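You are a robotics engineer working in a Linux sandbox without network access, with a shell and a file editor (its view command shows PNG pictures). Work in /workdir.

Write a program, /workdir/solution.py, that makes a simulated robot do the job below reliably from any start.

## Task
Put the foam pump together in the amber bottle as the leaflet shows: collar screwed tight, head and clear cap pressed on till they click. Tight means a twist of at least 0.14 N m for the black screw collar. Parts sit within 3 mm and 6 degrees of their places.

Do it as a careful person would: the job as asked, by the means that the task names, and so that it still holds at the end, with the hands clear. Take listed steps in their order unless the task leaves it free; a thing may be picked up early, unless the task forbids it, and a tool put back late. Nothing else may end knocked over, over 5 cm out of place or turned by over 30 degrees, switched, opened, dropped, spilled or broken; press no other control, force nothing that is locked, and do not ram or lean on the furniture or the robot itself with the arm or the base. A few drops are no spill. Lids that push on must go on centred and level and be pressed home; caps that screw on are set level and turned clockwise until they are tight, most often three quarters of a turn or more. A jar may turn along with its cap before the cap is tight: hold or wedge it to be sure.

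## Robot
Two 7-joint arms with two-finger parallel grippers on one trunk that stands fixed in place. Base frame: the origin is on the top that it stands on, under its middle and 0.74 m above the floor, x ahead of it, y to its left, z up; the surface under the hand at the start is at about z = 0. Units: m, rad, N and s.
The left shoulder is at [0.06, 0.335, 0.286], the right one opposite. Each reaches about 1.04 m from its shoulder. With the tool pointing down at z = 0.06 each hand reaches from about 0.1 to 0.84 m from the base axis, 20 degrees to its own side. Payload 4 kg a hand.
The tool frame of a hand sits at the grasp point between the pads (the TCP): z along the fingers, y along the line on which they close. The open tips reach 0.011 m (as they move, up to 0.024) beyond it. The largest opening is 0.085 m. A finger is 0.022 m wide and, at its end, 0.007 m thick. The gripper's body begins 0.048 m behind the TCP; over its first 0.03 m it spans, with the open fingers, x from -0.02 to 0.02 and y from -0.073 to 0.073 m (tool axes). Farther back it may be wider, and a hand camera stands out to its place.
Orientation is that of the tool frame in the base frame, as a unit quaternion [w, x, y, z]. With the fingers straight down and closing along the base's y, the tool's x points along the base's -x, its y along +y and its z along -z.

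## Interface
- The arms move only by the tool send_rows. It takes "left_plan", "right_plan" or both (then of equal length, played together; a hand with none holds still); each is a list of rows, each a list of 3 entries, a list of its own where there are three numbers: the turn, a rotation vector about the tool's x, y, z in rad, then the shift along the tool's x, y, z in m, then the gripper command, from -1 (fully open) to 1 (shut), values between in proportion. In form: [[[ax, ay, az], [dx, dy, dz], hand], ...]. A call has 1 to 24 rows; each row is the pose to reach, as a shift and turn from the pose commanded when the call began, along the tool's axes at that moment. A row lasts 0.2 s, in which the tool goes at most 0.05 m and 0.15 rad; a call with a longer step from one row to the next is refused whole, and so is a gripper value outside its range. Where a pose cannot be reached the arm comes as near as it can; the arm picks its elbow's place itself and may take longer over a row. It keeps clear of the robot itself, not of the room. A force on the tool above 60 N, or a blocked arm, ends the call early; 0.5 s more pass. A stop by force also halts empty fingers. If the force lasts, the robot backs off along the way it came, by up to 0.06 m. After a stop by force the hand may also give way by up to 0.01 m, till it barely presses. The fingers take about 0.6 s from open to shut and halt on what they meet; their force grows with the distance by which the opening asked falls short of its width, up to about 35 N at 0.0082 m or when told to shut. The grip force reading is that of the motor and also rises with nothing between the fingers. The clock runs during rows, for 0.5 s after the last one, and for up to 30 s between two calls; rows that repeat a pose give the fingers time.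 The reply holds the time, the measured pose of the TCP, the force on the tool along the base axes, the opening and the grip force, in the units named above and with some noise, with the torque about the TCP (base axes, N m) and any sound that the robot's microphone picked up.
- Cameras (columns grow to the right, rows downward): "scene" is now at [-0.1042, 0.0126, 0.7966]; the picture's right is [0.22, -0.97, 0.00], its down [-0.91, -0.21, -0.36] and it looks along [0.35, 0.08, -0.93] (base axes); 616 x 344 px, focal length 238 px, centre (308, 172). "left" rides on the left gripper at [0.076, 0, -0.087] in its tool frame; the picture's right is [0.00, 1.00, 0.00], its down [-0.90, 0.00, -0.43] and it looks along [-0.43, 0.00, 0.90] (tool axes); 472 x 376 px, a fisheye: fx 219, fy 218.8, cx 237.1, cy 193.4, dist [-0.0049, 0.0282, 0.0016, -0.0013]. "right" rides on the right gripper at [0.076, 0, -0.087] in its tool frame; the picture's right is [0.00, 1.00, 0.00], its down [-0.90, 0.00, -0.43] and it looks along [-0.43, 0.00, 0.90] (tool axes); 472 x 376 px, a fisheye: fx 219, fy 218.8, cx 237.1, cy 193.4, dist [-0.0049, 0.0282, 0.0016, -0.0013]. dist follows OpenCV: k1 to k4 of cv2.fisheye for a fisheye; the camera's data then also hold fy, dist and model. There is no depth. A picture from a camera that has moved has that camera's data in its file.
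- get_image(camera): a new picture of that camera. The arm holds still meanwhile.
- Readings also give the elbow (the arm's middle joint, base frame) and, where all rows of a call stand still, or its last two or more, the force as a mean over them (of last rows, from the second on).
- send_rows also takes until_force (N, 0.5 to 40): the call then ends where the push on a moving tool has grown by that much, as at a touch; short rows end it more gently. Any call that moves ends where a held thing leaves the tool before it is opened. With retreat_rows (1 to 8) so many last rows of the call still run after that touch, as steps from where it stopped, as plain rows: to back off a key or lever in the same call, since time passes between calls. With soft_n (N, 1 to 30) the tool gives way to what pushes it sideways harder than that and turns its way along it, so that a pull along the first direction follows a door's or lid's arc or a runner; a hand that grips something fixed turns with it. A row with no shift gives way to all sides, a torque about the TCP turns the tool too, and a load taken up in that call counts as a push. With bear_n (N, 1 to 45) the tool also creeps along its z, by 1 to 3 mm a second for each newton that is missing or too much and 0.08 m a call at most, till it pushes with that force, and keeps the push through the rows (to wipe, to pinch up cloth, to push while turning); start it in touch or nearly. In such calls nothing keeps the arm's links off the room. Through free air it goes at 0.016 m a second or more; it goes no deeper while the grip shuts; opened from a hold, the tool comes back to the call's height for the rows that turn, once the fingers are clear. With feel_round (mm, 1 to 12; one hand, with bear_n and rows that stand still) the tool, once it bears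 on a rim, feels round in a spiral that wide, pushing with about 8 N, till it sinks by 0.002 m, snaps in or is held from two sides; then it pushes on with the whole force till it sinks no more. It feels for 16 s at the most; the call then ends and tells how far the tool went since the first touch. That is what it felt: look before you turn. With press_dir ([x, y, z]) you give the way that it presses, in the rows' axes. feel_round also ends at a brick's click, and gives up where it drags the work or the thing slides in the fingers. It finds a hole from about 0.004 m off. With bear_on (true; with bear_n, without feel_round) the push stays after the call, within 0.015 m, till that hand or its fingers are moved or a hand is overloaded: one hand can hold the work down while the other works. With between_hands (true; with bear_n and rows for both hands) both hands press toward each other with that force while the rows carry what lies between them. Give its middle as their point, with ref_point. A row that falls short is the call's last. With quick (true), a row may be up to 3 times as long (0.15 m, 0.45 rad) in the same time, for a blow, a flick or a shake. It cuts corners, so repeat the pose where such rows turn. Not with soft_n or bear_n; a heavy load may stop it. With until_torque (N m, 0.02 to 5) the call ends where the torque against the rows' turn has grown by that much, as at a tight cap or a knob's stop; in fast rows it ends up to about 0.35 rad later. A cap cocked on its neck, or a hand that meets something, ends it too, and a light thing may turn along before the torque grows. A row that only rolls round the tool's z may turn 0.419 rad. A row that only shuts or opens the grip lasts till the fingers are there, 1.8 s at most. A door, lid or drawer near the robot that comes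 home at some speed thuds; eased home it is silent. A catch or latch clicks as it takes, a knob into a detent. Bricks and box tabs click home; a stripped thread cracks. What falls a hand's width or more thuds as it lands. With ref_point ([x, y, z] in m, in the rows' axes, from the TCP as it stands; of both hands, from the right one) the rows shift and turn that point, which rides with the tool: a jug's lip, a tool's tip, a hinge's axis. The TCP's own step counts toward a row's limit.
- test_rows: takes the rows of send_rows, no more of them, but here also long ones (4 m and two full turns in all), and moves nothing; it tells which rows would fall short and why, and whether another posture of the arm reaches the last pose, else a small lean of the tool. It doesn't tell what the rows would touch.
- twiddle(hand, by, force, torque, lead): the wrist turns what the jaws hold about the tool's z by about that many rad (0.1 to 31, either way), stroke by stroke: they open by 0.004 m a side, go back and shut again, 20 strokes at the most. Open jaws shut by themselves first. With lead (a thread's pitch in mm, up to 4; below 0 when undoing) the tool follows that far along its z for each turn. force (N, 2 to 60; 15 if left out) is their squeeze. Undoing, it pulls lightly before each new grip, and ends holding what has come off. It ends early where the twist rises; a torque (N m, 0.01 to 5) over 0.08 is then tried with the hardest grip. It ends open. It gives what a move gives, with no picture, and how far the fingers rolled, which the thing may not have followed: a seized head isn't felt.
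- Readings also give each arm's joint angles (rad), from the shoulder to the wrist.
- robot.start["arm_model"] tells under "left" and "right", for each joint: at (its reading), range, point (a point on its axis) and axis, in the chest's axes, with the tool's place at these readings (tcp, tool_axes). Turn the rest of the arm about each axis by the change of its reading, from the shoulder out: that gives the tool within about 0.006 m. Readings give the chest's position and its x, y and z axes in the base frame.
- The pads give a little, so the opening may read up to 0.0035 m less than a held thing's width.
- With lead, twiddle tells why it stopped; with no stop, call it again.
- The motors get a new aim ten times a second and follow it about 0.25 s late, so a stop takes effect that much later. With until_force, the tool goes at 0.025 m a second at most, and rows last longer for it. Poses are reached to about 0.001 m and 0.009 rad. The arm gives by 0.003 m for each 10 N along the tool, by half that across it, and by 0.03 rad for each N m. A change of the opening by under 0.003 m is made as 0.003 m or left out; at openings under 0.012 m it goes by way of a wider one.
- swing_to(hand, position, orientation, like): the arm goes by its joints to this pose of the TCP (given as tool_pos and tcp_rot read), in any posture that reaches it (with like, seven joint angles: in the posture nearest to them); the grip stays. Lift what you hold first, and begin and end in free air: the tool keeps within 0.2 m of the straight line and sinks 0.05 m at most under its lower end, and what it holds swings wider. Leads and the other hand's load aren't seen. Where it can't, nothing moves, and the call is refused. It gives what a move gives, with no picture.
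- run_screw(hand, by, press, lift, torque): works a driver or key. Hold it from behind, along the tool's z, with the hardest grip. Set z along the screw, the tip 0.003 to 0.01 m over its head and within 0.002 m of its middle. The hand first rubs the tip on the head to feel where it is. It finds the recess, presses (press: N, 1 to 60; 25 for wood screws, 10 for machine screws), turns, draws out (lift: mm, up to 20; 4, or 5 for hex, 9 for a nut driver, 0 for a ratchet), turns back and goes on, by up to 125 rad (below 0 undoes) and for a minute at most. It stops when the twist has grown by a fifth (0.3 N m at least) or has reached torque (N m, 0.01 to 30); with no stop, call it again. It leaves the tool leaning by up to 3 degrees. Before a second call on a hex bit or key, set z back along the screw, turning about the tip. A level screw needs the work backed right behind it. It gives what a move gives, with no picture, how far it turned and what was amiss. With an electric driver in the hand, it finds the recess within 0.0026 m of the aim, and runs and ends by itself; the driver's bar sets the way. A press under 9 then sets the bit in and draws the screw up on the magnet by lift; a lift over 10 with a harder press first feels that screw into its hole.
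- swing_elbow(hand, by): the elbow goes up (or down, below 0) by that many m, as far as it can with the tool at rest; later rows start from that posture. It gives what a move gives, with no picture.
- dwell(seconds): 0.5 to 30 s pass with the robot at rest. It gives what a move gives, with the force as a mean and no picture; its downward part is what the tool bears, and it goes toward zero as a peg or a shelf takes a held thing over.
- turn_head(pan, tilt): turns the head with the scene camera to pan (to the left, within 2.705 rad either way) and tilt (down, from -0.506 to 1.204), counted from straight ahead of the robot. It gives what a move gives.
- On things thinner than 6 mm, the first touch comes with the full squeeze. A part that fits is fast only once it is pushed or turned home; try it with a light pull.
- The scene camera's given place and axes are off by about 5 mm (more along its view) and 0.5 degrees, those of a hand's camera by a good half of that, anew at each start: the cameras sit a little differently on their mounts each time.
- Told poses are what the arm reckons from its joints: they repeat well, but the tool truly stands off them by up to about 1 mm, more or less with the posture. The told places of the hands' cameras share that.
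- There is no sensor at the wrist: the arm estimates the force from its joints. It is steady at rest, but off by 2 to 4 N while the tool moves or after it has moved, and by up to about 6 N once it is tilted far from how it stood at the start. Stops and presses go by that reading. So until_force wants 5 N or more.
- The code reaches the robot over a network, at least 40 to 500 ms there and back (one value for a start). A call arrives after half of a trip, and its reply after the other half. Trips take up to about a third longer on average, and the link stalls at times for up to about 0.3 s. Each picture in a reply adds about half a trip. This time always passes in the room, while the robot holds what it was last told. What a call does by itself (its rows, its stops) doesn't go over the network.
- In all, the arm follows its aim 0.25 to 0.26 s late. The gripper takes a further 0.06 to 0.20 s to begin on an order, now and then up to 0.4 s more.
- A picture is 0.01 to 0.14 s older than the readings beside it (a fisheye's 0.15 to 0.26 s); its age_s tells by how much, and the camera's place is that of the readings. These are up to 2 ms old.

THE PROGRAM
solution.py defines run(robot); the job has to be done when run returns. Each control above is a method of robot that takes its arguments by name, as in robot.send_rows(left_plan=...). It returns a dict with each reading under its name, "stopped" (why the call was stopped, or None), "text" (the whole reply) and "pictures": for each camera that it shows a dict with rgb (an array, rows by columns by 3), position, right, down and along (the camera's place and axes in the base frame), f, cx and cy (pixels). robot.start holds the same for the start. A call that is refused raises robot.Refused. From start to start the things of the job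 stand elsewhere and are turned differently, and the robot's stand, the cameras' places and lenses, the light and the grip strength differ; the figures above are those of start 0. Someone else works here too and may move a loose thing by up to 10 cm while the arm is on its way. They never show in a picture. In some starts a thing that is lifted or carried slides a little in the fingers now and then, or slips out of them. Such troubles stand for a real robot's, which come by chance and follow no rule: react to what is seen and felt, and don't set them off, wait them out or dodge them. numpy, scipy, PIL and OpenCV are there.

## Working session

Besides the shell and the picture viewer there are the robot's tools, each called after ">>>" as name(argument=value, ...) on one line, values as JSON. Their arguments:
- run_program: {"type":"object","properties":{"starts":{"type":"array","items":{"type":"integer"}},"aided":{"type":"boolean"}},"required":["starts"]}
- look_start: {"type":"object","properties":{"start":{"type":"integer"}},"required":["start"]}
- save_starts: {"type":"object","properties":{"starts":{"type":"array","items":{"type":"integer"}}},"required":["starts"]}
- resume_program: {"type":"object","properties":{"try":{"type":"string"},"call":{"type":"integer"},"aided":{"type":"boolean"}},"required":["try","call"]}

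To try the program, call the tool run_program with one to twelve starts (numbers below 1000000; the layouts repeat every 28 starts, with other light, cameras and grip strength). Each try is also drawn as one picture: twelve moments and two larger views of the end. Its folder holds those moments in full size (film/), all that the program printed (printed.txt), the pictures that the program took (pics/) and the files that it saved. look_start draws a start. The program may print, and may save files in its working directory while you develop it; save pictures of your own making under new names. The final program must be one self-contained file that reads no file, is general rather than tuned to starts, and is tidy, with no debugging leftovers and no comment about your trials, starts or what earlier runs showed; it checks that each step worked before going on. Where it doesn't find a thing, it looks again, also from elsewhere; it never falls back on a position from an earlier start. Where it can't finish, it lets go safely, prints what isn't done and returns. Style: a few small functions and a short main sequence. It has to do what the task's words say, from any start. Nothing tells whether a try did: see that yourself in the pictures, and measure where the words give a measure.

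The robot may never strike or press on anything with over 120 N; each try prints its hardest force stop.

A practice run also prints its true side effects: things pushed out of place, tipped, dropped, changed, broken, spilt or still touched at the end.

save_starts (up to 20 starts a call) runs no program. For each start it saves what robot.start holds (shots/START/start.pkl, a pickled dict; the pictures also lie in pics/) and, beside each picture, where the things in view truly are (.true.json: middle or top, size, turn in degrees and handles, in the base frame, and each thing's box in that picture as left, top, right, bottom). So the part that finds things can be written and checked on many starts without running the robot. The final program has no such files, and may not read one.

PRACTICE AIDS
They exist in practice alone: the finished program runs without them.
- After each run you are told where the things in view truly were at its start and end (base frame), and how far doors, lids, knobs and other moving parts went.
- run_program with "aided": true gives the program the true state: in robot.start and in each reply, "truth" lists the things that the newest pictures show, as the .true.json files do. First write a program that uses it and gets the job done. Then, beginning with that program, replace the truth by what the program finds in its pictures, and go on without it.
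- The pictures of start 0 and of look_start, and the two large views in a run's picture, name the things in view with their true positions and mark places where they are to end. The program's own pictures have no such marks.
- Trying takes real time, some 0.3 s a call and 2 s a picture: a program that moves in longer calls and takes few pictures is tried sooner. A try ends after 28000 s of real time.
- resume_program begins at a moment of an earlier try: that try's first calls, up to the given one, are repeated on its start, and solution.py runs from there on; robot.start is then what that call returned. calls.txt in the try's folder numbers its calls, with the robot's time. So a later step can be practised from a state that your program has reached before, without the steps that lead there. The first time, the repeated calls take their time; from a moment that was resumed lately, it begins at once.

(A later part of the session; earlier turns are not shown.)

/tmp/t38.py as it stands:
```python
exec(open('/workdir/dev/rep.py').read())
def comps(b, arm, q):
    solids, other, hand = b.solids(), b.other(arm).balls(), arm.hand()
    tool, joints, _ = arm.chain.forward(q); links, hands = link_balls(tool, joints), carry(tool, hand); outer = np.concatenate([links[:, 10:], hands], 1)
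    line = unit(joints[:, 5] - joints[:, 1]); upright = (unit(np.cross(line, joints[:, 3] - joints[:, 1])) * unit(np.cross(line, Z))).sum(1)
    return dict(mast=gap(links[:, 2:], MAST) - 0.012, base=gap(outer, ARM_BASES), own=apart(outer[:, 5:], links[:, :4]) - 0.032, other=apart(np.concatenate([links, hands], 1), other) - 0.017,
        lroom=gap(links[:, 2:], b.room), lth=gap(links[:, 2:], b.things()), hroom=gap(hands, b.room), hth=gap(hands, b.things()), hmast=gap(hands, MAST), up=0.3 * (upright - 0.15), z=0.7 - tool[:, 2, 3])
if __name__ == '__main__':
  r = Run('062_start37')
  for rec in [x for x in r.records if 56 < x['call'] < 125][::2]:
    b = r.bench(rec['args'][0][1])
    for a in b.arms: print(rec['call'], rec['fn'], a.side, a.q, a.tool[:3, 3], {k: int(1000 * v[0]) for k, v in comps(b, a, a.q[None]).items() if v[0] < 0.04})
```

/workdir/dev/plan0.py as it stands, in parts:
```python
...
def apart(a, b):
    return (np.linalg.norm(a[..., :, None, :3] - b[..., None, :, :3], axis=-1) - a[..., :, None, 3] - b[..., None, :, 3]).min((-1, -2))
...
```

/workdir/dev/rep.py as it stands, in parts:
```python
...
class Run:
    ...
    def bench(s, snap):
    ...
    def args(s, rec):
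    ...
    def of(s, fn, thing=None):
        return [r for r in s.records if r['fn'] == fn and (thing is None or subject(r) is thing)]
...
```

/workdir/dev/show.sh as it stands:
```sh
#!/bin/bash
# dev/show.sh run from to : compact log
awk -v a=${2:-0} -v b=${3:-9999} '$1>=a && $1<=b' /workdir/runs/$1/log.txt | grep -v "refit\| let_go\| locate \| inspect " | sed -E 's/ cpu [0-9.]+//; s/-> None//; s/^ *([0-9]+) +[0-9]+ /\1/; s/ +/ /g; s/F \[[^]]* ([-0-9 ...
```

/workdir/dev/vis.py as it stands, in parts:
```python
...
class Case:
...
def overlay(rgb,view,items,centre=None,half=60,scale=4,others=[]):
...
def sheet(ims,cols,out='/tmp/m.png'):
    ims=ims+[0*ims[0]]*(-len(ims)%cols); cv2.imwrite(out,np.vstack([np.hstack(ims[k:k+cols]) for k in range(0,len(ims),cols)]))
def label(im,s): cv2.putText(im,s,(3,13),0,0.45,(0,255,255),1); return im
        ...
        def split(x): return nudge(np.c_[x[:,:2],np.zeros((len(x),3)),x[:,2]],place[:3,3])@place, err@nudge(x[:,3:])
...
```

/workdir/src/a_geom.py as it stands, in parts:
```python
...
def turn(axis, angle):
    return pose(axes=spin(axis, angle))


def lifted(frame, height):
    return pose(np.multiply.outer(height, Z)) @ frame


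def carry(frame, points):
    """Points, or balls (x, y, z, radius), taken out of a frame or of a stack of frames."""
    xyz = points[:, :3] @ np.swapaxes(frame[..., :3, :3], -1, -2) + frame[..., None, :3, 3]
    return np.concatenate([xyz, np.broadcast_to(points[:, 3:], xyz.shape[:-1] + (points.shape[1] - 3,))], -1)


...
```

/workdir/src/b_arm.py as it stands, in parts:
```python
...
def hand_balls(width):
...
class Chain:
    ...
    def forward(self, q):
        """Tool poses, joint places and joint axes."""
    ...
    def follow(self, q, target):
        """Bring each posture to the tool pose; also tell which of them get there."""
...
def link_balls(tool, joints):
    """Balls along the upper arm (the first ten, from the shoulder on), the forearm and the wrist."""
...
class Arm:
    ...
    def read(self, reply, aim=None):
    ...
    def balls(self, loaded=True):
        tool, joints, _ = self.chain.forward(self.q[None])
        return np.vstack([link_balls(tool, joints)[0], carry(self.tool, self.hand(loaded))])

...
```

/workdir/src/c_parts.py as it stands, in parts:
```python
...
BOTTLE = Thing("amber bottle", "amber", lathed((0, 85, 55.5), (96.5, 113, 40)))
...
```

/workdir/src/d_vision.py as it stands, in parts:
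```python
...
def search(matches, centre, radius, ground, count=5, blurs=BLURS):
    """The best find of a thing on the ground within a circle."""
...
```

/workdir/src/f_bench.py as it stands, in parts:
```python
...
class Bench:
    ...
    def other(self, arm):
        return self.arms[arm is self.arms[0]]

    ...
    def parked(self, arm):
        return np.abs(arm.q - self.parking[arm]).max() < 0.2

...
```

>>> resume_program(try="064_start42", call=295, aided=true)

```text
start 42: the program ran to its end; ended at 1050 s after 14 calls; force stops 0; side effects: fp head is still touched; picture: runs/065_start42/film.png
truly, at the start (base frame, m): amber bottle middle [0.152, 0.178, 0.057], turned -112.0 degrees; neck seal middle [0.112, 0.015, 0.026], turned -90.0 degrees; pump barrel middle [0.192, -0.195, 0.072], turned -90.0 degrees; pump spring middle [0.112, -0.055, 0.035], turned -90.0 degrees; teal piston middle [0.218, 0.006, 0.035], turned -45.0 degrees; yellow gauze insert middle [0.112, -0.125, 0.031], turned -90.0 degrees; black screw collar middle [0.192, -0.055, 0.028], turned -90.0 degrees; white pump head middle [0.058, -0.148, 0.013], turned -129.0 degrees; clear dust cap middle [0.192, -0.125, 0.036], turned -90.0 degrees; leaflet middle [0.418, 0.293, 0.133], turned -104.0 degrees; pump drying board middle [0.152, -0.09, 0.047], turned -90.0 degrees
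truly, at the end (base frame, m): amber bottle middle [0.151, 0.176, 0.057], turned -112.0 degrees; neck seal middle [0.151, 0.176, 0.112], turned 179.0 degrees; pump barrel middle [0.15, 0.176, 0.069], turned 26.0 degrees; pump spring middle [0.15, 0.175, 0.092], turned -93.0 degrees; teal piston middle [0.149, 0.176, 0.134], turned -22.0 degrees; yellow gauze insert middle [0.148, 0.177, 0.16], turned -19.0 degrees; black screw collar middle [0.15, 0.176, 0.12], turned -154.0 degrees; white pump head middle [0.152, 0.176, 0.166], turned 74.0 degrees; clear dust cap middle [0.192, -0.125, 0.036], turned -90.0 degrees; leaflet middle [0.418, 0.293, 0.133], turned -104.0 degrees; pump drying board middle [0.152, -0.09, 0.047], turned -90.0 degrees
.6] F [ 6.  -1.1  2.5] [([0.154, 0.176, 0.171], 0, 73.0), ([0.151, 0.177, 0.159], 1, -19.0), ([0.151, 0.177, 0.133], 1, -23.0), ([0.152, 0.177, 0.057], 0, -112.0)] 
3 [158.  190.8 154.6] aim [150.6] F [ 7.  -1.   5.9] [([0.153, 0.176, 0.17], 1, 73.0), ([0.15, 0.176, 0.159], 2, -19.0), ([0.151, 0.176, 0.133], 2, -23.0), ([0.152, 0.177, 0.057], 0, -112.0)] 
4 [158.2 190.5 154. ] aim [148.6] F [ 6.8 -0.5  8.3] [([0.153, 0.176, 0.169], 1, 73.0), ([0.15, 0.176, 0.159], 2, -19.0), ([0.151, 0.176, 0.133], 2, -23.0), ([0.152, 0.177, 0.057], 0, -112.0)] 
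5 [158.5 190.8 151. ] aim [146.6] F [ 6.9 -0.4  7.5] [([0.154, 0.176, 0.166], 1, 73.0), ([0.15, 0.176, 0.159], 1, -19.0), ([0.151, 0.176, 0.133], 1, -23.0), ([0.152, 0.177, 0.057], 0, -112.0)] 
6 [158.3 191.1 150.6] aim [144.6] F [ 7.6 -1.5 10.5] [([0.154, 0.176, 0.166], 1, 73.0), ([0.15, 0.177, 0.159], 2, -19.0), ([0.151, 0.176, 0.133], 2, -23.0), ([0.152, 0.177, 0.057], 0, -112.0)] 
7 [158.2 190.7 150.2] aim [142.6] F [ 8.6 -1.  13.4] [([0.153, 0.176, 0.165], 1, 73.0), ([0.15, 0.176, 0.159], 1, -19.0), ([0.151, 0.176, 0.133], 2, -23.0), ([0.152, 0.177, 0.057], 0, -112.0)] 
8 [158.  190.8 148.8] aim [140.6] F [ 9.3 -1.3 14.5] [([0.153, 0.176, 0.165], 0, 74.0), ([0.15, 0.176, 0.159], 2, -19.0), ([0.151, 0.176, 0.133], 2, -22.0), ([0.152, 0.177, 0.057], 0, -112.0)] 
9 [157.8 190.7 148.7] aim [138.6] F [ 9.9 -0.7 17.3] [([0.153, 0.176, 0.165], 0, 74.0), ([0.15, 0.176, 0.159], 2, -19.0), ([0.151, 0.176, 0.133], 2, -22.0), ([0.151, 0.177, 0.057], 0, -112.0)] 
10 [157.6 190.6 148.6] aim [136.6] F [10.8  0.7 22.2] [([0.153, 0.176, 0.165], 1, 74.0), ([0.149, 0.176, 0.159], 2, -19.0), ([0.15, 0.176, 0.133], 2, -22.0), ([0.151, 0.177, 0.057], 0, -112.0)] 
11 [157.7 190.5 148.5] aim [134.6] F [10.4  1.3 24.9] [([0.153, 0.176, 0.165], 1, 74.0), ([0.149, 0.176, 0.159], 2, -19.0), ([0.15, 0.176, 0.133], 2, -22.0), ([0.151, 0.176, 0.057], 0, -112.0)] 
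12 [157.3 190.4 148.4] aim [132.6] F [11.2  1.8 28.8] [([0.153, 0.176, 0.165], 1, 74.0), ([0.149, 0.176, 0.159], 2, -19.0), ([0.15, 0.176, 0.133], 2, -22.0), ([0.151, 0.176, 0.057], 0, -112.0)] 
13 [157.  190.2 148.4] aim [130.6] F [12.6  2.6 33.1] [([0.152, 0.176, 0.165], 1, 74.0), ([0.149, 0.176, 0.159], 2, -19.0), ([0.15, 0.176, 0.133], 2, -22.0), ([0.151, 0.176, 0.057], 0, -112.0)] 
relax [156.5 190.4 148.9] aim [148.4] F [ 7.4 -0.5 -2.6] [([0.152, 0.176, 0.166], 2, 74.0), ([0.149, 0.177, 0.16], 2, -19.0), ([0.149, 0.176, 0.134], 2, -22.0), ([0.151, 0.176, 0.057], 1, -112.0)]
```

```bash
cd /workdir; dev/show.sh 064_start38 0 9999 170 | sed -n '/add head/,/add cap/p' | awk '/move/{n++; if(n>3) next} !/move/{n=0} {print}' | head -70
```

```text
531add head 
536 spot head -> True q0.30/525 [0.4 0.5 0.0] tilt 180/180
536 pick head right w24.0 g1.7 tilt 120 vert 60 h 14 op 4
537 grip right [32.0] -> [32.0] gf 0.1 Fz -1.
539 confirm head -> q0.32/307 [0.1 0.6 0.0] tilt 180/180
541 move right touch 6.0 True at [372.7 -554.5 23.0] short [0.3 -0.1 -0.0] Fz 1.3 w [32.0]
542 grip right [21.0] -> [24.3] gf 22.5 Fz 1.4
543 set_down right 
547 move right touch 6.0 False at [518.5 -303.8 32.8] short [0.5 0.2 7.6] Fz 0.9 w [24.3]
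548 TRUTH moved head [0.525, -0.3, 0.016] -> [0.515, -0.307, 0.012] tilt 68
548 grip right [32.0] -> [31.7] gf 0.0 Fz 0.6
554 spot head -> True q0.14/438 [-0.2 4.6 -0.1] tilt 90/68
554 pick head right w30.5 g1.1 tilt -90 vert 1 h 29 op 9
555 grip right [48.5] -> [48.3] gf 0.0 Fz 0.3
557 confirm head -> q0.08/234 [-0.2 4.6 -0.1] tilt 90/68
559 move right touch 6.0 True at [521.3 -314.7 27.7] short [-0.0 -0.0 0.1] Fz 2.2 w [48.3]
560 TRUTH moved head [0.515, -0.307, 0.012] -> [0.517, -0.306, 0.018] tilt 90
560 grip right [21.5] -> [30.1] gf 56.9 Fz 2.3
561 put right 
563 refused swing_to it found no way there; nothing moved
568 watchers right -> 
570 check_hold right -> q0.04/365 [-6.3 3.8 -3.8] tilt 0/91
570 confirm bottle -> q0.12/1107 [1.8 -0.5 -0.5] tilt 0/0
572 move right touch 12.0 False at [137.8 -209.9 184.2] short [-0.2 -0.6 6.2] Fz 5.3 w [30.1]
575 check_hold right -> q0.08/274 [-2.1 2.2 -3.5] tilt 0/91
575 confirm bottle -> q0.14/1006 [-3.2 1.0 -0.5] tilt 0/0
576 TRUTH moved bottle [0.121, -0.204, 0.057] -> [0.118, -0.203, 0.058] tilt 3
577 move right touch 12.0 False at [128.9 -206.9 185.1] short [-0.7 -0.7 7.3] Fz 3.6 w [30.1]
580 move right touch 12.0 False at [130.1 -207.5 184.9] short [-0.8 -1.3 7.1] Fz 4.6 w [30.1]
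593 heard thud
593 grip right [48.5] -> [48.3] gf 0.1 Fz -0.5
594 TRUTH moved head [0.361, -0.271, 0.015] -> [0.375, -0.3, 0.011] tilt 90
600 confirm bottle -> q0.11/1823 [-0.3 -0.1 -0.5] tilt 0/0
600 spot_fitted head -> q-0.06/484 [-247.4 101.8 140.5] tilt 6/90 true [0.375, -0.3, 0.011]
605 confirm bottle -> q0.10/3673 [-0.3 -0.1 -0.5] tilt 0/0
605 spot_fitted head -> q-0.09/900 [-264.9 94.5 148.9] tilt 4/90 true [0.375, -0.3, 0.011]
605 TROUBLE it is not in its place
605 recover head 
610 spot bottle -> True q0.16/1934 [0.7 -0.1 -0.5] tilt 0/0
615 confirm bottle -> q0.10/1826 [0.5 -0.3 -0.5] tilt 0/0
615 spot_fitted head -> q0.01/771 [-268.5 93.7 218.6] tilt 46/90 true [0.375, -0.3, 0.011]
621 TROUBLE the amber bottle is no longer where it was
621 confirm bottle -> q0.10/3623 [0.5 -0.3 -0.5] tilt 0/0
621 press_home head 
622 grip left [0.0] -> [0.0] gf 43.8 Fz 0.8
635 confirm bottle -> q0.16/775 [-1.2 -0.9 -0.5] tilt 0/0
648 move left touch None True at [119.2 -204.7 193.4] short [0.4 -0.8 2.1] Fz 5.2 w [0.0]
649 move left touch None True at [118.3 -203.8 193.2] short [0.0 -1.0 3.9] Fz 8.1 w [0.0]
650 move left touch None True at [118.7 -204.2 193.1] short [-0.2 -1.4 5.8] Fz 11.6 w [0.0]
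667 confirm bottle -> q0.14/1828 [0.3 -1.5 -0.5] tilt 0/0
667 spot_fitted head -> q0.04/512 [-251.0 97.7 182.2] tilt 51/90 true [0.375, -0.3, 0.011]
682 confirm bottle -> q0.13/3581 [-0.4 -1.4 -0.5] tilt 0/0
682 spot_fitted head -> q-0.04/1023 [-259.2 94.3 175.9] tilt 49/90 true [0.375, -0.3, 0.011]
682 TROUBLE it is not in its place
682 recover head 
689 spot bottle -> True q0.17/1955 [-0.5 0.8 -0.5] tilt 0/0
694 confirm bottle -> q0.12/1737 [-0.7 0.7 -0.5] tilt 0/0
694 spot_fitted head -> q-0.05/526 [-253.9 88.5 167.9] tilt 21/90 true [0.375, -0.3, 0.011]
701 confirm bottle -> q0.11/3570 [-0.7 0.6 -0.5] tilt 0/0
701 spot_fitted head -> q-0.09/1056 [-253.0 94.0 166.2] tilt 1/90 true [0.375, -0.3, 0.011]
701 TROUBLE it is not in its place
707 spot head -> False q0.05/178 [-142.5 43.4 6.6] tilt 103/90
714 spot head -> True q0.07/152 [-224.6 -40.6 11.2] tilt 97/90
720 spot head -> False q0.00/213 [-282.9 -25.9 6.4] tilt 17/90
724 spot head -> True q0.26/208 [-0.6 1.4 -0.4] tilt 90/90
730 spot head -> True q0.34/372 [-0.4 1.4 -0.4] tilt 90/90
730 pick head right w20.5 g1.1 tilt -90 vert 0 h 0 op 9
731 grip right [38.5] -> [38.4] gf 0.0 Fz 0.4
733 confirm head -> q0.33/244 [-1.0 1.3 -0.4] tilt 90/90
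735 move right touch 6.0 True at [358.9 -301.9 27.8] short [-0.1 -0.1 -0.5] Fz -0.3 w [38.4]
```

```bash
cd /workdir; dev/show.sh 064_start38 0 9999 200 | sed -n '/screw_tight/,/add gauze/p' | grep -v refused | head -60; echo ======; dev/show.sh 064_start43 0 9999 200 | sed -n '/add collar/,/add gauze/p' | grep -v refused| head -70
```

```text
191 screw_tight 
192 grip right [85.0] -> [85.1] gf 0.0 Fz 0.3
204 confirm bottle -> q0.17/1346 [-0.4 0.8 -0.5] tilt 0/0
206 move right touch 6.0 True at [112.4 -201.5 46.0] short [-0.1 -0.5 -0.1] Fz 2.1 w [85.1]
207 grip right [47.0] -> [55.7] gf 57.4 Fz 2.4
207 twist_collar left 
208 grip left [70.0] -> [70.4] gf 0.1 Fz 1.7
216 swing astray left [-1.468 -0.567 -1.564 2.224 -1.805 1.78 -2.721] [-1.371 -0.721 -2.484 1.352 -0.445 1.216 -1.059] got [-1.333 -0.735 -2.269 1.456 -0.672 1.325 -1.222]
224 swing astray left [-1.545 -0.532 -2.447 1.543 -0.543 1.269 -0.738] [-1.371 -0.721 -2.484 1.352 -0.445 1.216 -1.059] got [-1.335 -0.733 -2.36 1.37 -0.538 1.258 -0.958]
225 confirm bottle -> q0.21/955 [-1.7 -1.1 -0.5] tilt 0/0
227 move left touch 6.0 True at [122.4 -202.7 139.0] short [2.1 3.4 1.1] Fz 0.9 w [70.4]
228 STOP twiddle the wrist has no room to roll
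228 twiddle {'stopped': 'the wrist has no room to roll', 't': 684.9, 'fingers rolled': 0.0, 'strokes': 0} [0.1221, -0.2047, 0.1405] | ['fingers rolled: 0.0', 'strokes: 0', 'stopped: the wrist has no r
229 grip left [70.0] -> [70.4] gf 0.0 Fz 0.5
230 move left touch None False at [122.1 -205.3 177.3] short [0.0 -0.6 -13.2] Fz -0.4 w [70.4]
230 twist_collar left 
231 grip left [70.0] -> [70.4] gf 0.0 Fz -0.5
237 swing astray left [-1.304 -0.766 -2.328 1.349 -0.562 1.258 -0.976] [-1.373 -0.725 -2.487 1.344 -0.445 1.219 -1.062] got [-1.292 -0.775 -2.299 1.349 -0.585 1.269 -0.96 ]
238 confirm bottle -> q0.20/992 [-1.8 -1.6 -0.5] tilt 0/0
240 move left touch 6.0 True at [121.6 -205.0 136.6] short [1.4 1.6 -1.3] Fz 0.7 w [70.4]
241 STOP twiddle the wrist has no room to roll
241 twiddle {'stopped': 'the wrist has no room to roll', 't': 699.6, 'fingers rolled': 0.0, 'strokes': 0} [0.1216, -0.2051, 0.1369] | ['fingers rolled: 0.0', 'strokes: 0', 'stopped: the wrist has no r
242 grip left [70.0] -> [70.4] gf 0.0 Fz 0.7
243 move left touch None False at [122.1 -205.6 176.2] short [0.5 -0.5 -10.7] Fz -0.3 w [70.4]
243 twist_collar left 
244 grip left [70.0] -> [70.4] gf 0.1 Fz -0.3
250 swing astray left [-1.306 -0.764 -2.334 1.353 -0.56 1.253 -0.977] [-1.374 -0.726 -2.487 1.342 -0.445 1.22 -1.063] got [-1.292 -0.773 -2.302 1.354 -0.583 1.264 -0.96 ]
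251 confirm bottle -> q0.20/1002 [-1.5 -1.4 -0.5] tilt 0/0
253 move left touch 6.0 True at [121.0 -204.7 135.6] short [0.5 1.7 -2.3] Fz 1. w [70.4]
254 STOP twiddle the wrist has no room to roll
254 twiddle {'stopped': 'the wrist has no room to roll', 't': 714.6, 'fingers rolled': 0.0, 'strokes': 0} [0.1207, -0.2053, 0.1364] | ['fingers rolled: 0.0', 'strokes: 0', 'stopped: the wrist has no r
255 grip left [70.0] -> [70.4] gf 0.0 Fz 0.6
256 move left touch None False at [121.3 -204.4 175.7] short [0.6 0.9 -10.7] Fz -0.8 w [70.4]
256 twist_collar left 
257 grip left [70.0] -> [70.4] gf 0.0 Fz -0.8
262 swing astray left [-1.304 -0.766 -2.335 1.351 -0.559 1.255 -0.981] [-1.374 -0.726 -2.487 1.343 -0.445 1.22 -1.062] got [-1.288 -0.777 -2.299 1.351 -0.585 1.267 -0.962]
263 confirm bottle -> q0.20/1004 [-1.5 -1.6 -0.5] tilt 0/0
265 move left touch 6.0 True at [120.4 -205.1 135.4] short [-0.1 1.5 -2.5] Fz 1. w [70.4]
266 STOP twiddle the wrist has no room to roll
266 twiddle {'stopped': 'the wrist has no room to roll', 't': 728.6, 'fingers rolled': 0.0, 'strokes': 0} [0.1204, -0.2053, 0.1354] | ['fingers rolled: 0.0', 'strokes: 0', 'stopped: the wrist has no r
267 grip left [70.0] -> [70.4] gf 0.1 Fz 1.1
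268 move left touch None False at [120.5 -205.1 175.1] short [0.1 0.2 -10.3] Fz -1. w [70.4]
268 twist_collar left 
269 grip left [70.0] -> [70.4] gf 0.0 Fz -1.
273 swing astray left [-1.302 -0.764 -2.335 1.356 -0.56 1.248 -0.979] [-1.375 -0.726 -2.488 1.342 -0.445 1.22 -1.062] got [-1.302 -0.764 -2.335 1.356 -0.56 1.248 -0.979]
274 confirm bottle -> q0.20/1001 [-1.7 -1.3 -0.5] tilt 0/0
276 move left touch 6.0 True at [120.2 -205.0 134.2] short [-0.1 1.3 -3.7] Fz 0.3 w [70.4]
277 STOP twiddle the wrist has no room to roll
277 twiddle {'stopped': 'the wrist has no room to roll', 't': 741.2, 'fingers rolled': 0.0, 'strokes': 0} [0.1202, -0.2051, 0.1346] | ['fingers rolled: 0.0', 'strokes: 0', 'stopped: the wrist has no r
278 grip left [70.0] -> [70.4] gf 0.2 Fz 0.
279 move left touch None False at [120.7 -205.3 174.9] short [0.5 -0.2 -9.7] Fz -2.2 w [70.4]
280 grip right [85.0] -> [84.8] gf 0.1 Fz 1.4
281 TROUBLE it does not get tight
281 recover collar 
287 swing astray right [ 2.826 1.222 0.616 2.112 0.019 1.145 -2.552] [ 2.854 1.119 0.721 2.12 0.126 1.063 -2.653] got [ 2.845 1.187 0.665 2.115 0.051 1.115 -2.574]
296 spot bottle -> False q0.00/0 [-120.8 204.8 999.5] tilt 0/0
308 spot bottle -> False q-0.11/45 [-124.8 204.6 999.5] tilt 0/0
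316 spot bottle -> False q-0.13/86 [-122.2 204.7 999.5] tilt 0/0
325 spot bottle -> False q-0.11/62 [-125.3 208.0 999.5] tilt 0/0
340 spot bottle -> False q0.00/208 [-563.6 221.4 -0.5] tilt 0/0
======
159add collar 
165 spot collar -> True q0.33/1148 [-0.6 -2.2 -0.5] tilt 0/0
165 pick collar left w46.7 g0.1 tilt -0 vert 0 h 22 op 9
166 grip left [64.7] -> [65.3] gf 0.1 Fz -0.6
168 confirm collar -> q0.34/678 [-0.4 -1.8 -0.5] tilt 0/0
170 move left touch 6.0 True at [307.2 -335.5 41.9] short [-0.4 0.3 -0.6] Fz -0.6 w [65.3]
171 grip left [39.7] -> [47.5] gf 54.2 Fz -0.6
172 put left 
174 watchers left -> parked
175 check_hold left -> q0.21/849 [-0.2 -0.7 -0.0] tilt 0/0
175 confirm bottle -> q0.25/641 [0.2 -0.7 -0.5] tilt 0/0
177 move left touch 6.0 True at [163.1 -221.2 140.3] short [0.0 0.1 1.2] Fz 0.9 w [47.5]
178 grip left [64.7] -> [64.5] gf 0.0 Fz -1.3
186 confirm bottle -> q0.23/1871 [0.1 -0.2 -0.5] tilt 0/0
186 spot_fitted collar -> q0.26/1201 [0.1 -0.2 0.0] tilt 0/0 true [0.163, -0.221, 0.126]
186 screw_tight 
187 grip right [85.0] -> [85.3] gf 0.1 Fz 0.9
194 confirm bottle -> q0.16/1347 [-0.3 1.1 -0.5] tilt 0/0
196 move right touch 6.0 True at [154.7 -216.3 46.3] short [-0.0 0.0 0.2] Fz 0.1 w [85.3]
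197 grip right [47.0] -> [54.5] gf 54.6 Fz 0.3
197 twist_collar left 
198 grip left [70.0] -> [70.5] gf 0.0 Fz 3.
201 confirm bottle -> q0.21/987 [0.1 -1.2 -0.5] tilt 0/0
203 move left touch 6.0 True at [163.4 -221.1 137.5] short [0.3 0.1 -0.4] Fz -1.4 w [70.5]
204 twiddle {'stopped': None, 't': 635.4, 'fingers rolled': 5.411, 'strokes': 7} [0.1627, -0.2204, 0.1362] | ['fingers rolled: 5.411', 'strokes: 7']
205 grip left [70.0] -> [71.2] gf 0.1 Fz -1.1
206 twist_collar left 
207 grip left [70.0] -> [71.2] gf 0.1 Fz -1.4
210 confirm bottle -> q0.21/979 [1.2 -1.2 -0.5] tilt 0/0
212 move left touch 6.0 True at [164.7 -221.2 135.5] short [0.5 0.0 0.2] Fz 0.8 w [71.2]
213 twiddle {'stopped': None, 't': 710.5, 'fingers rolled': 5.76, 'strokes': 7} [0.1624, -0.2207, 0.1349] | ['fingers rolled: 5.76', 'strokes: 7']
214 grip left [70.0] -> [70.5] gf 0.2 Fz -0.7
215 twist_collar left 
216 grip left [70.0] -> [70.5] gf 0.1 Fz -0.1
218 confirm bottle -> q0.21/979 [0.8 -1.3 -0.5] tilt 0/0
220 move left touch 6.0 True at [163.2 -220.6 132.2] short [-0.6 0.7 -0.4] Fz -0.8 w [70.5]
221 STOP twiddle the twist at the wrist rose to the torque asked for
221 twiddle {'stopped': 'the twist at the wrist rose to the torque asked for', 't': 753.8, 'fingers rolled': 1.606, 'strokes': 4} [0.1623, -0.2209, 0.1325] | ['fingers rolled: 1.606', 'strokes: 4', 's
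222 grip left [70.0] -> [70.0] gf 0.1 Fz 0.2
224 grip right [85.0] -> [85.3] gf 0.0 Fz 0.2
225 TROUBLE no hand can get a sight of the place
225 recover collar 
230 spot bottle -> False q0.00/0 [-161.9 219.7 999.5] tilt 0/0
237 spot bottle -> False q0.00/0 [-163.3 219.9 999.5] tilt 0/0
242 spot bottle -> False q-0.04/4 [-164.5 222.0 999.5] tilt 0/0
247 spot bottle -> False q0.00/0 [-162.9 219.6 999.5] tilt 0/0
259 spot bottle -> False q0.06/115 [401.6 184.8 -0.5] tilt 0/0
271 spot bottle -> False q-0.14/78 [-162.6 222.2 999.5] tilt 0/0
278 spot bottle -> False q0.00/286 [98.8 349.4 -0.5] tilt 0/0
294 spot bottle -> False q0.00/0 [-163.4 220.1 999.5] tilt 0/0
308 spot bottle -> False q0.00/0 [-162.7 219.6 999.5] tilt 0/0
323 spot bottle -> False q-0.19/126 [-164.5 218.1 999.5] tilt 0/0
323 TROUBLE the amber bottle is nowhere to be seen
323 recover collar 
333 spot bottle -> True q0.23/1825 [0.2 -0.6 -0.5] tilt 0/0
339 confirm bottle -> q0.22/1779 [-0.1 -0.6 -0.5] tilt 0/0
339 spot_fitted collar -> q0.21/1135 [-0.0 -0.6 0.6] tilt 1/0 true [0.163, -0.22, 0.119]
339 screw_tight 
340 grip right [85.0] -> [85.3] gf 0.1 Fz 0.
350 confirm bottle -> q0.19/1326 [-0.1 0.6 -0.5] tilt 0/0
352 move right touch 6.0 True at [154.6 -215.9 46.4] short [-0.2 0.2 0.3] Fz 0.7 w [85.3]
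353 grip right [47.0] -> [54.5] gf 54.5 Fz 1.2
353 twist_collar left 
354 grip left [70.0] -> [70.0] gf 0.1 Fz 2.
358 confirm bottle -> q0.23/976 [-1.1 -0.7 -0.5] tilt 0/0
360 move left touch 6.0 True at [163.3 -220.5 131.1] short [0.4 0.2 -0.3] Fz -0.3 w [70.0]
361 STOP twiddle the twist at the wrist rose to the torque asked for
361 twiddle {'stopped': 'the twist at the wrist rose to the torque asked for', 't': 1298.0, 'fingers rolled': 0.017, 'strokes': 2} [0.1635, -0.2207, 0.1318] | ['fingers rolled: 0.017', 'strokes: 2', '
362 grip left [70.0] -> [70.5] gf 0.0 Fz -1.
364 grip right [85.0] -> [85.3] gf 0.1 Fz 0.4
```

```bash
cd /workdir; cat > /tmp/t68.py <<'E'
exec(open('/workdir/dev/rep.py').read())
import re
for d in sorted(glob.glob('runs/06[24]_*')):
    L=open(d+'/log.txt').read().split('\n')
    tw=[(int(l.split()[0]),re.search(r"rolled': ([\d.]+), 'strokes': (\d+)",l).groups(),'torque' in l) for l in L if ' twiddle {' in l]
    if not tw: continue
    r=Run(d); print(d[5:])
    for c,g,t in tw[:4]:
        rec=[x for x in r.records if x['fn']=='confirm' and x['call']<c][-1]; b=r.bench(rec['args'][0][1])
        a=max(b.arms,key=lambda a:a.tool[2,3]); o=b.other(a)
        tool=lifted(a.tool,.133-a.tool[2,3]); q=a.chain.follow(a.q[None],tool)[0]; tl,j,_=a.chain.forward(q); links=link_balls(tl,j)[0]; ob=o.balls()[:19]
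        sw=[1000*apart(carry(tool@turn(Z,y),hand_balls(.055)),ob) for y in np.radians(np.arange(-180,180,30))]
        print('  ',c,g,t,a.side,'q7 %.2f'%a.q[6],'q3 %.2f'%a.q[2],'links %d'%(1000*apart(links,ob)),'sweep',np.int32(sw))
E
python3 /tmp/t68.py
```

```text
062_start28
   223 ('13.265', '6') True right q7 2.15 q3 -1.34 links 91 sweep [47 64 73 61 57 65 68 64 39 26 25 27]
062_start30
   204 ('13.369', '7') True right q7 -2.09 q3 -1.33 links 103 sweep [62 41 37 39 50 76 79 79 70 73 86 76]
062_start31
   218 ('13.02', '7') True left q7 2.75 q3 -1.48 links 257 sweep [128 146 133 131 140 161 159 146 133 131 140 132]
062_start32
   234 ('12.741', '5') False left q7 -2.58 q3 -2.43 links 72 sweep [15  4  8  8 31 46 54 40 37 48 49 44]
   235 ('0.0', '0') False left q7 -2.58 q3 -2.43 links 72 sweep [15  4  8  8 31 46 54 40 37 48 49 44]
   361 ('0.559', '2') True left q7 -2.58 q3 -2.42 links 72 sweep [14  4  7  8 33 47 53 39 37 49 48 42]
062_start35
   217 ('13.265', '6') True left q7 -1.01 q3 -0.04 links 163 sweep [128 132 139 131 132 145 158 160 139 131 132 145]
062_start36
   232 ('13.369', '7') True right q7 -2.02 q3 -1.31 links 96 sweep [49 31 29 31 47 68 73 69 61 67 75 68]
062_start37
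   285 ('7.505', '7') False left q7 -1.07 q3 -2.45 links 40 sweep [  2  29  33  33  27  30  33  13  -9 -14 -12 -13]
   286 ('0.0', '0') False left q7 -1.07 q3 -2.45 links 40 sweep [  2  29  33  33  27  30  33  13  -9 -14 -12 -13]
   360 ('5.376', '7') True left q7 -0.55 q3 -2.44 links 56 sweep [30 42 38 31 32 42 28  2 -6 -1 -6  4]
064_start37
   414 ('0.0', '0') False left q7 2.72 q3 -2.31 links 59 sweep [36 24 -2 -8 -8 -3 24 36 38 25 25 38]
   428 ('0.0', '0') False left q7 2.55 q3 -2.66 links 59 sweep [36 24 -2 -8 -8 -2 24 36 38 25 25 38]
   436 ('0.0', '0') False left q7 2.56 q3 -2.65 links 59 sweep [36 25 -2 -8 -8 -2 25 36 38 25 25 38]
   444 ('0.0', '0') False left q7 2.56 q3 -2.65 links 60 sweep [36 24 -2 -8 -8 -2 25 36 38 25 25 38]
064_start38
   228 ('0.0', '0') False left q7 -0.96 q3 -2.36 links 66 sweep [19 40 46 35 29 38 44 40 13 -2  0 -1]
   241 ('0.0', '0') False left q7 -0.96 q3 -2.30 links 55 sweep [  8  30  34  23  18  27  34  30   0 -15  -9 -13]
   254 ('0.0', '0') False left q7 -0.96 q3 -2.30 links 56 sweep [  9  31  34  24  19  28  34  31   0 -14  -8 -12]
   266 ('0.0', '0') False left q7 -0.96 q3 -2.30 links 55 sweep [  8  31  34  23  18  28  34  30   0 -15  -9 -13]
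064_start39
   274 ('12.776', '6') True left q7 -1.00 q3 -2.40 links 77 sweep [19 47 52 53 42 44 58 50 37 13 12  9]
064_start40
   196 ('6.283', '6') False left q7 2.77 q3 -2.64 links 76 sweep [50 26  9  9  9 27 50 56 47 40 47 56]
   205 ('6.283', '6') False left q7 2.76 q3 -2.67 links 76 sweep [50 27  9 10  9 27 50 56 48 41 48 56]
   213 ('0.716', '2') True left q7 2.77 q3 -2.65 links 75 sweep [50 26  8 10  9 27 50 56 47 40 48 56]
064_start41
   203 ('10.315', '5') False right q7 -0.31 q3 -2.42 links 136 sweep [108  90  74  69  74  90 108 113 110 103 109 113]
   211 ('2.985', '4') True right q7 -0.25 q3 -2.31 links 137 sweep [108  91  75  69  75  90 108 113 110 104 110 114]
064_start42
   205 ('4.189', '7') False right q7 2.64 q3 -2.42 links 97 sweep [70 79 68 63 72 74 70 45 32 31 34 54]
   213 ('4.189', '7') False right q7 2.64 q3 -2.43 links 98 sweep [70 79 69 64 72 74 70 47 33 31 35 54]
   221 ('4.189', '7') False right q7 2.64 q3 -2.44 links 99 sweep [71 79 69 64 73 74 71 47 34 32 35 55]
   229 ('0.803', '3') True right q7 2.65 q3 -2.43 links 99 sweep [71 79 69 64 73 75 71 47 34 32 35 55]
064_start43
   204 ('5.411', '7') False left q7 -0.48 q3 -2.42 links 64 sweep [29 40 42 29 30 43 40 29  1 -3 -3  2]
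   213 ('5.76', '7') False left q7 -0.49 q3 -2.44 links 62 sweep [28 39 41 28 28 42 38 27  0 -4 -5  1]
   221 ('1.606', '4') True left q7 -0.48 q3 -2.44 links 63 sweep [29 39 42 29 29 42 39 28  1 -3 -4  1]
   361 ('0.017', '2') True left q7 -0.45 q3 -2.48 links 64 sweep [33 41 41 29 31 45 39 25  0 -1 -3  5]
064_start44
   235 ('13.265', '5') False left q7 1.97 q3 0.10 links 270 sweep [152 139 152 146 142 146 163 170 163 146 142 146]
   243 ('0.035', '2') True left q7 2.74 q3 -1.33 links 269 sweep [151 146 142 146 163 170 163 146 142 146 151 139]
064_start46
   222 ('12.915', '5') False left q7 2.27 q3 0.04 links 271 sweep [154 143 144 154 143 143 154 173 173 154 143 143]
   231 ('0.367', '2') True left q7 2.58 q3 -1.43 links 271 sweep [155 144 144 154 144 144 155 173 173 154 144 144]
064_start48
   222 ('7.854', '8') False left q7 2.53 q3 -1.23 links 59 sweep [110 112 107  96  97  89  76  81 107  96  97 113]
   262 ('5.271', '8') True right q7 2.73 q3 -2.44 links 102 sweep [75 85 71 69 80 77 73 46 38 38 42 65]
064_start49
   226 ('12.741', '5') False left q7 2.65 q3 0.01 links 270 sweep [140 148 149 143 145 160 171 168 149 143 145 157]
   234 ('0.541', '2') True left q7 2.73 q3 -1.26 links 271 sweep [149 149 143 145 160 172 168 149 143 145 157 141]
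```

```bash
cd /workdir; cat > /tmp/t69.py <<'E'
exec(open('/tmp/t38.py').read().split("if __name__")[0])
r=Run('064_start43'); ims=[]
for rec in [x for x in r.of('spot',BOTTLE) if 225<x['call']<340][::3]:
    b,t,views,c,rad=r.args(rec)
    print(rec['call'],c,rad,[v.arm.side for v in views])
    for a in b.arms: print('   ',a.side,a.q,a.tool[:3,3],'parked',b.parked(a),{k:int(1000*v[0]) for k,v in comps(b,a,a.q[None]).items() if v[0]<.04})
    for v in views: ims.append(label(overlay(v,[(BOTTLE,b.places[BOTTLE])],scale=1),str(rec['call'])))
sheet(ims,4)
E
python3 /tmp/t69.py; sed -n '222,240p' runs/064_start43/calls.txt
```

```text
230 [-0.126 -0.071 -0.   ] 0.21 ['right']
    left [-1.454 -0.559 -0.895  2.332 -1.553  1.621 -2.848] [0.388 0.078 0.402] parked True {}
    right [ 2.648  0.201 -0.042  2.066  0.312  0.951 -2.316] [-0.184 -0.127  0.196] parked False {}
247 [ 0.576 -0.384 -0.   ] 0.21 ['right', 'right']
    left [-1.454 -0.559 -0.895  2.332 -1.553  1.621 -2.848] [0.388 0.078 0.402] parked True {}
    right [ 0.127  0.264  0.415  2.035 -0.379  0.517  2.702] [ 0.514 -0.406  0.201] parked False {}
278 [ 0.253  0.314 -0.   ] 0.21 ['left', 'left']
    left [-2.044 -1.115 -1.646  1.662 -0.621  1.724 -1.428] [0.355 0.228 0.164] parked False {'lroom': 34, 'hroom': 27, 'hth': 37}
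    right [-0.136 -1.025  1.517  1.852 -0.403  1.075 -2.704] [ 0.037 -0.709  0.433] parked True {}
323 [ 0.083  0.482 -0.   ] 0.21 ['left', 'left']
    left [-2.053 -0.447 -1.29   2.382 -0.005  0.958  2.229] [0.151 0.461 0.199] parked False {'own': 12, 'lroom': 14, 'hroom': 25}
    right [-0.134 -1.023  1.517  1.847 -0.403  1.08  -2.705] [ 0.036 -0.709  0.433] parked True {}
222 754.6 s send_rows
223 756.6 s send_rows
224 757.8 s send_rows
225 759.8 s send_rows
226 792.8 s swing_to
227 798.1 s swing_to
228 800.4 s swing_to
229 803.9 s swing_to
230 803.9 s get_image
231 808.4 s swing_to
232 815.1 s swing_to
233 818.1 s swing_to
234 820.4 s swing_to
235 820.5 s get_image
236 830.7 s swing_to
237 830.8 s get_image
238 835.0 s swing_to
239 837.8 s swing_to
240 837.9 s get_image
```

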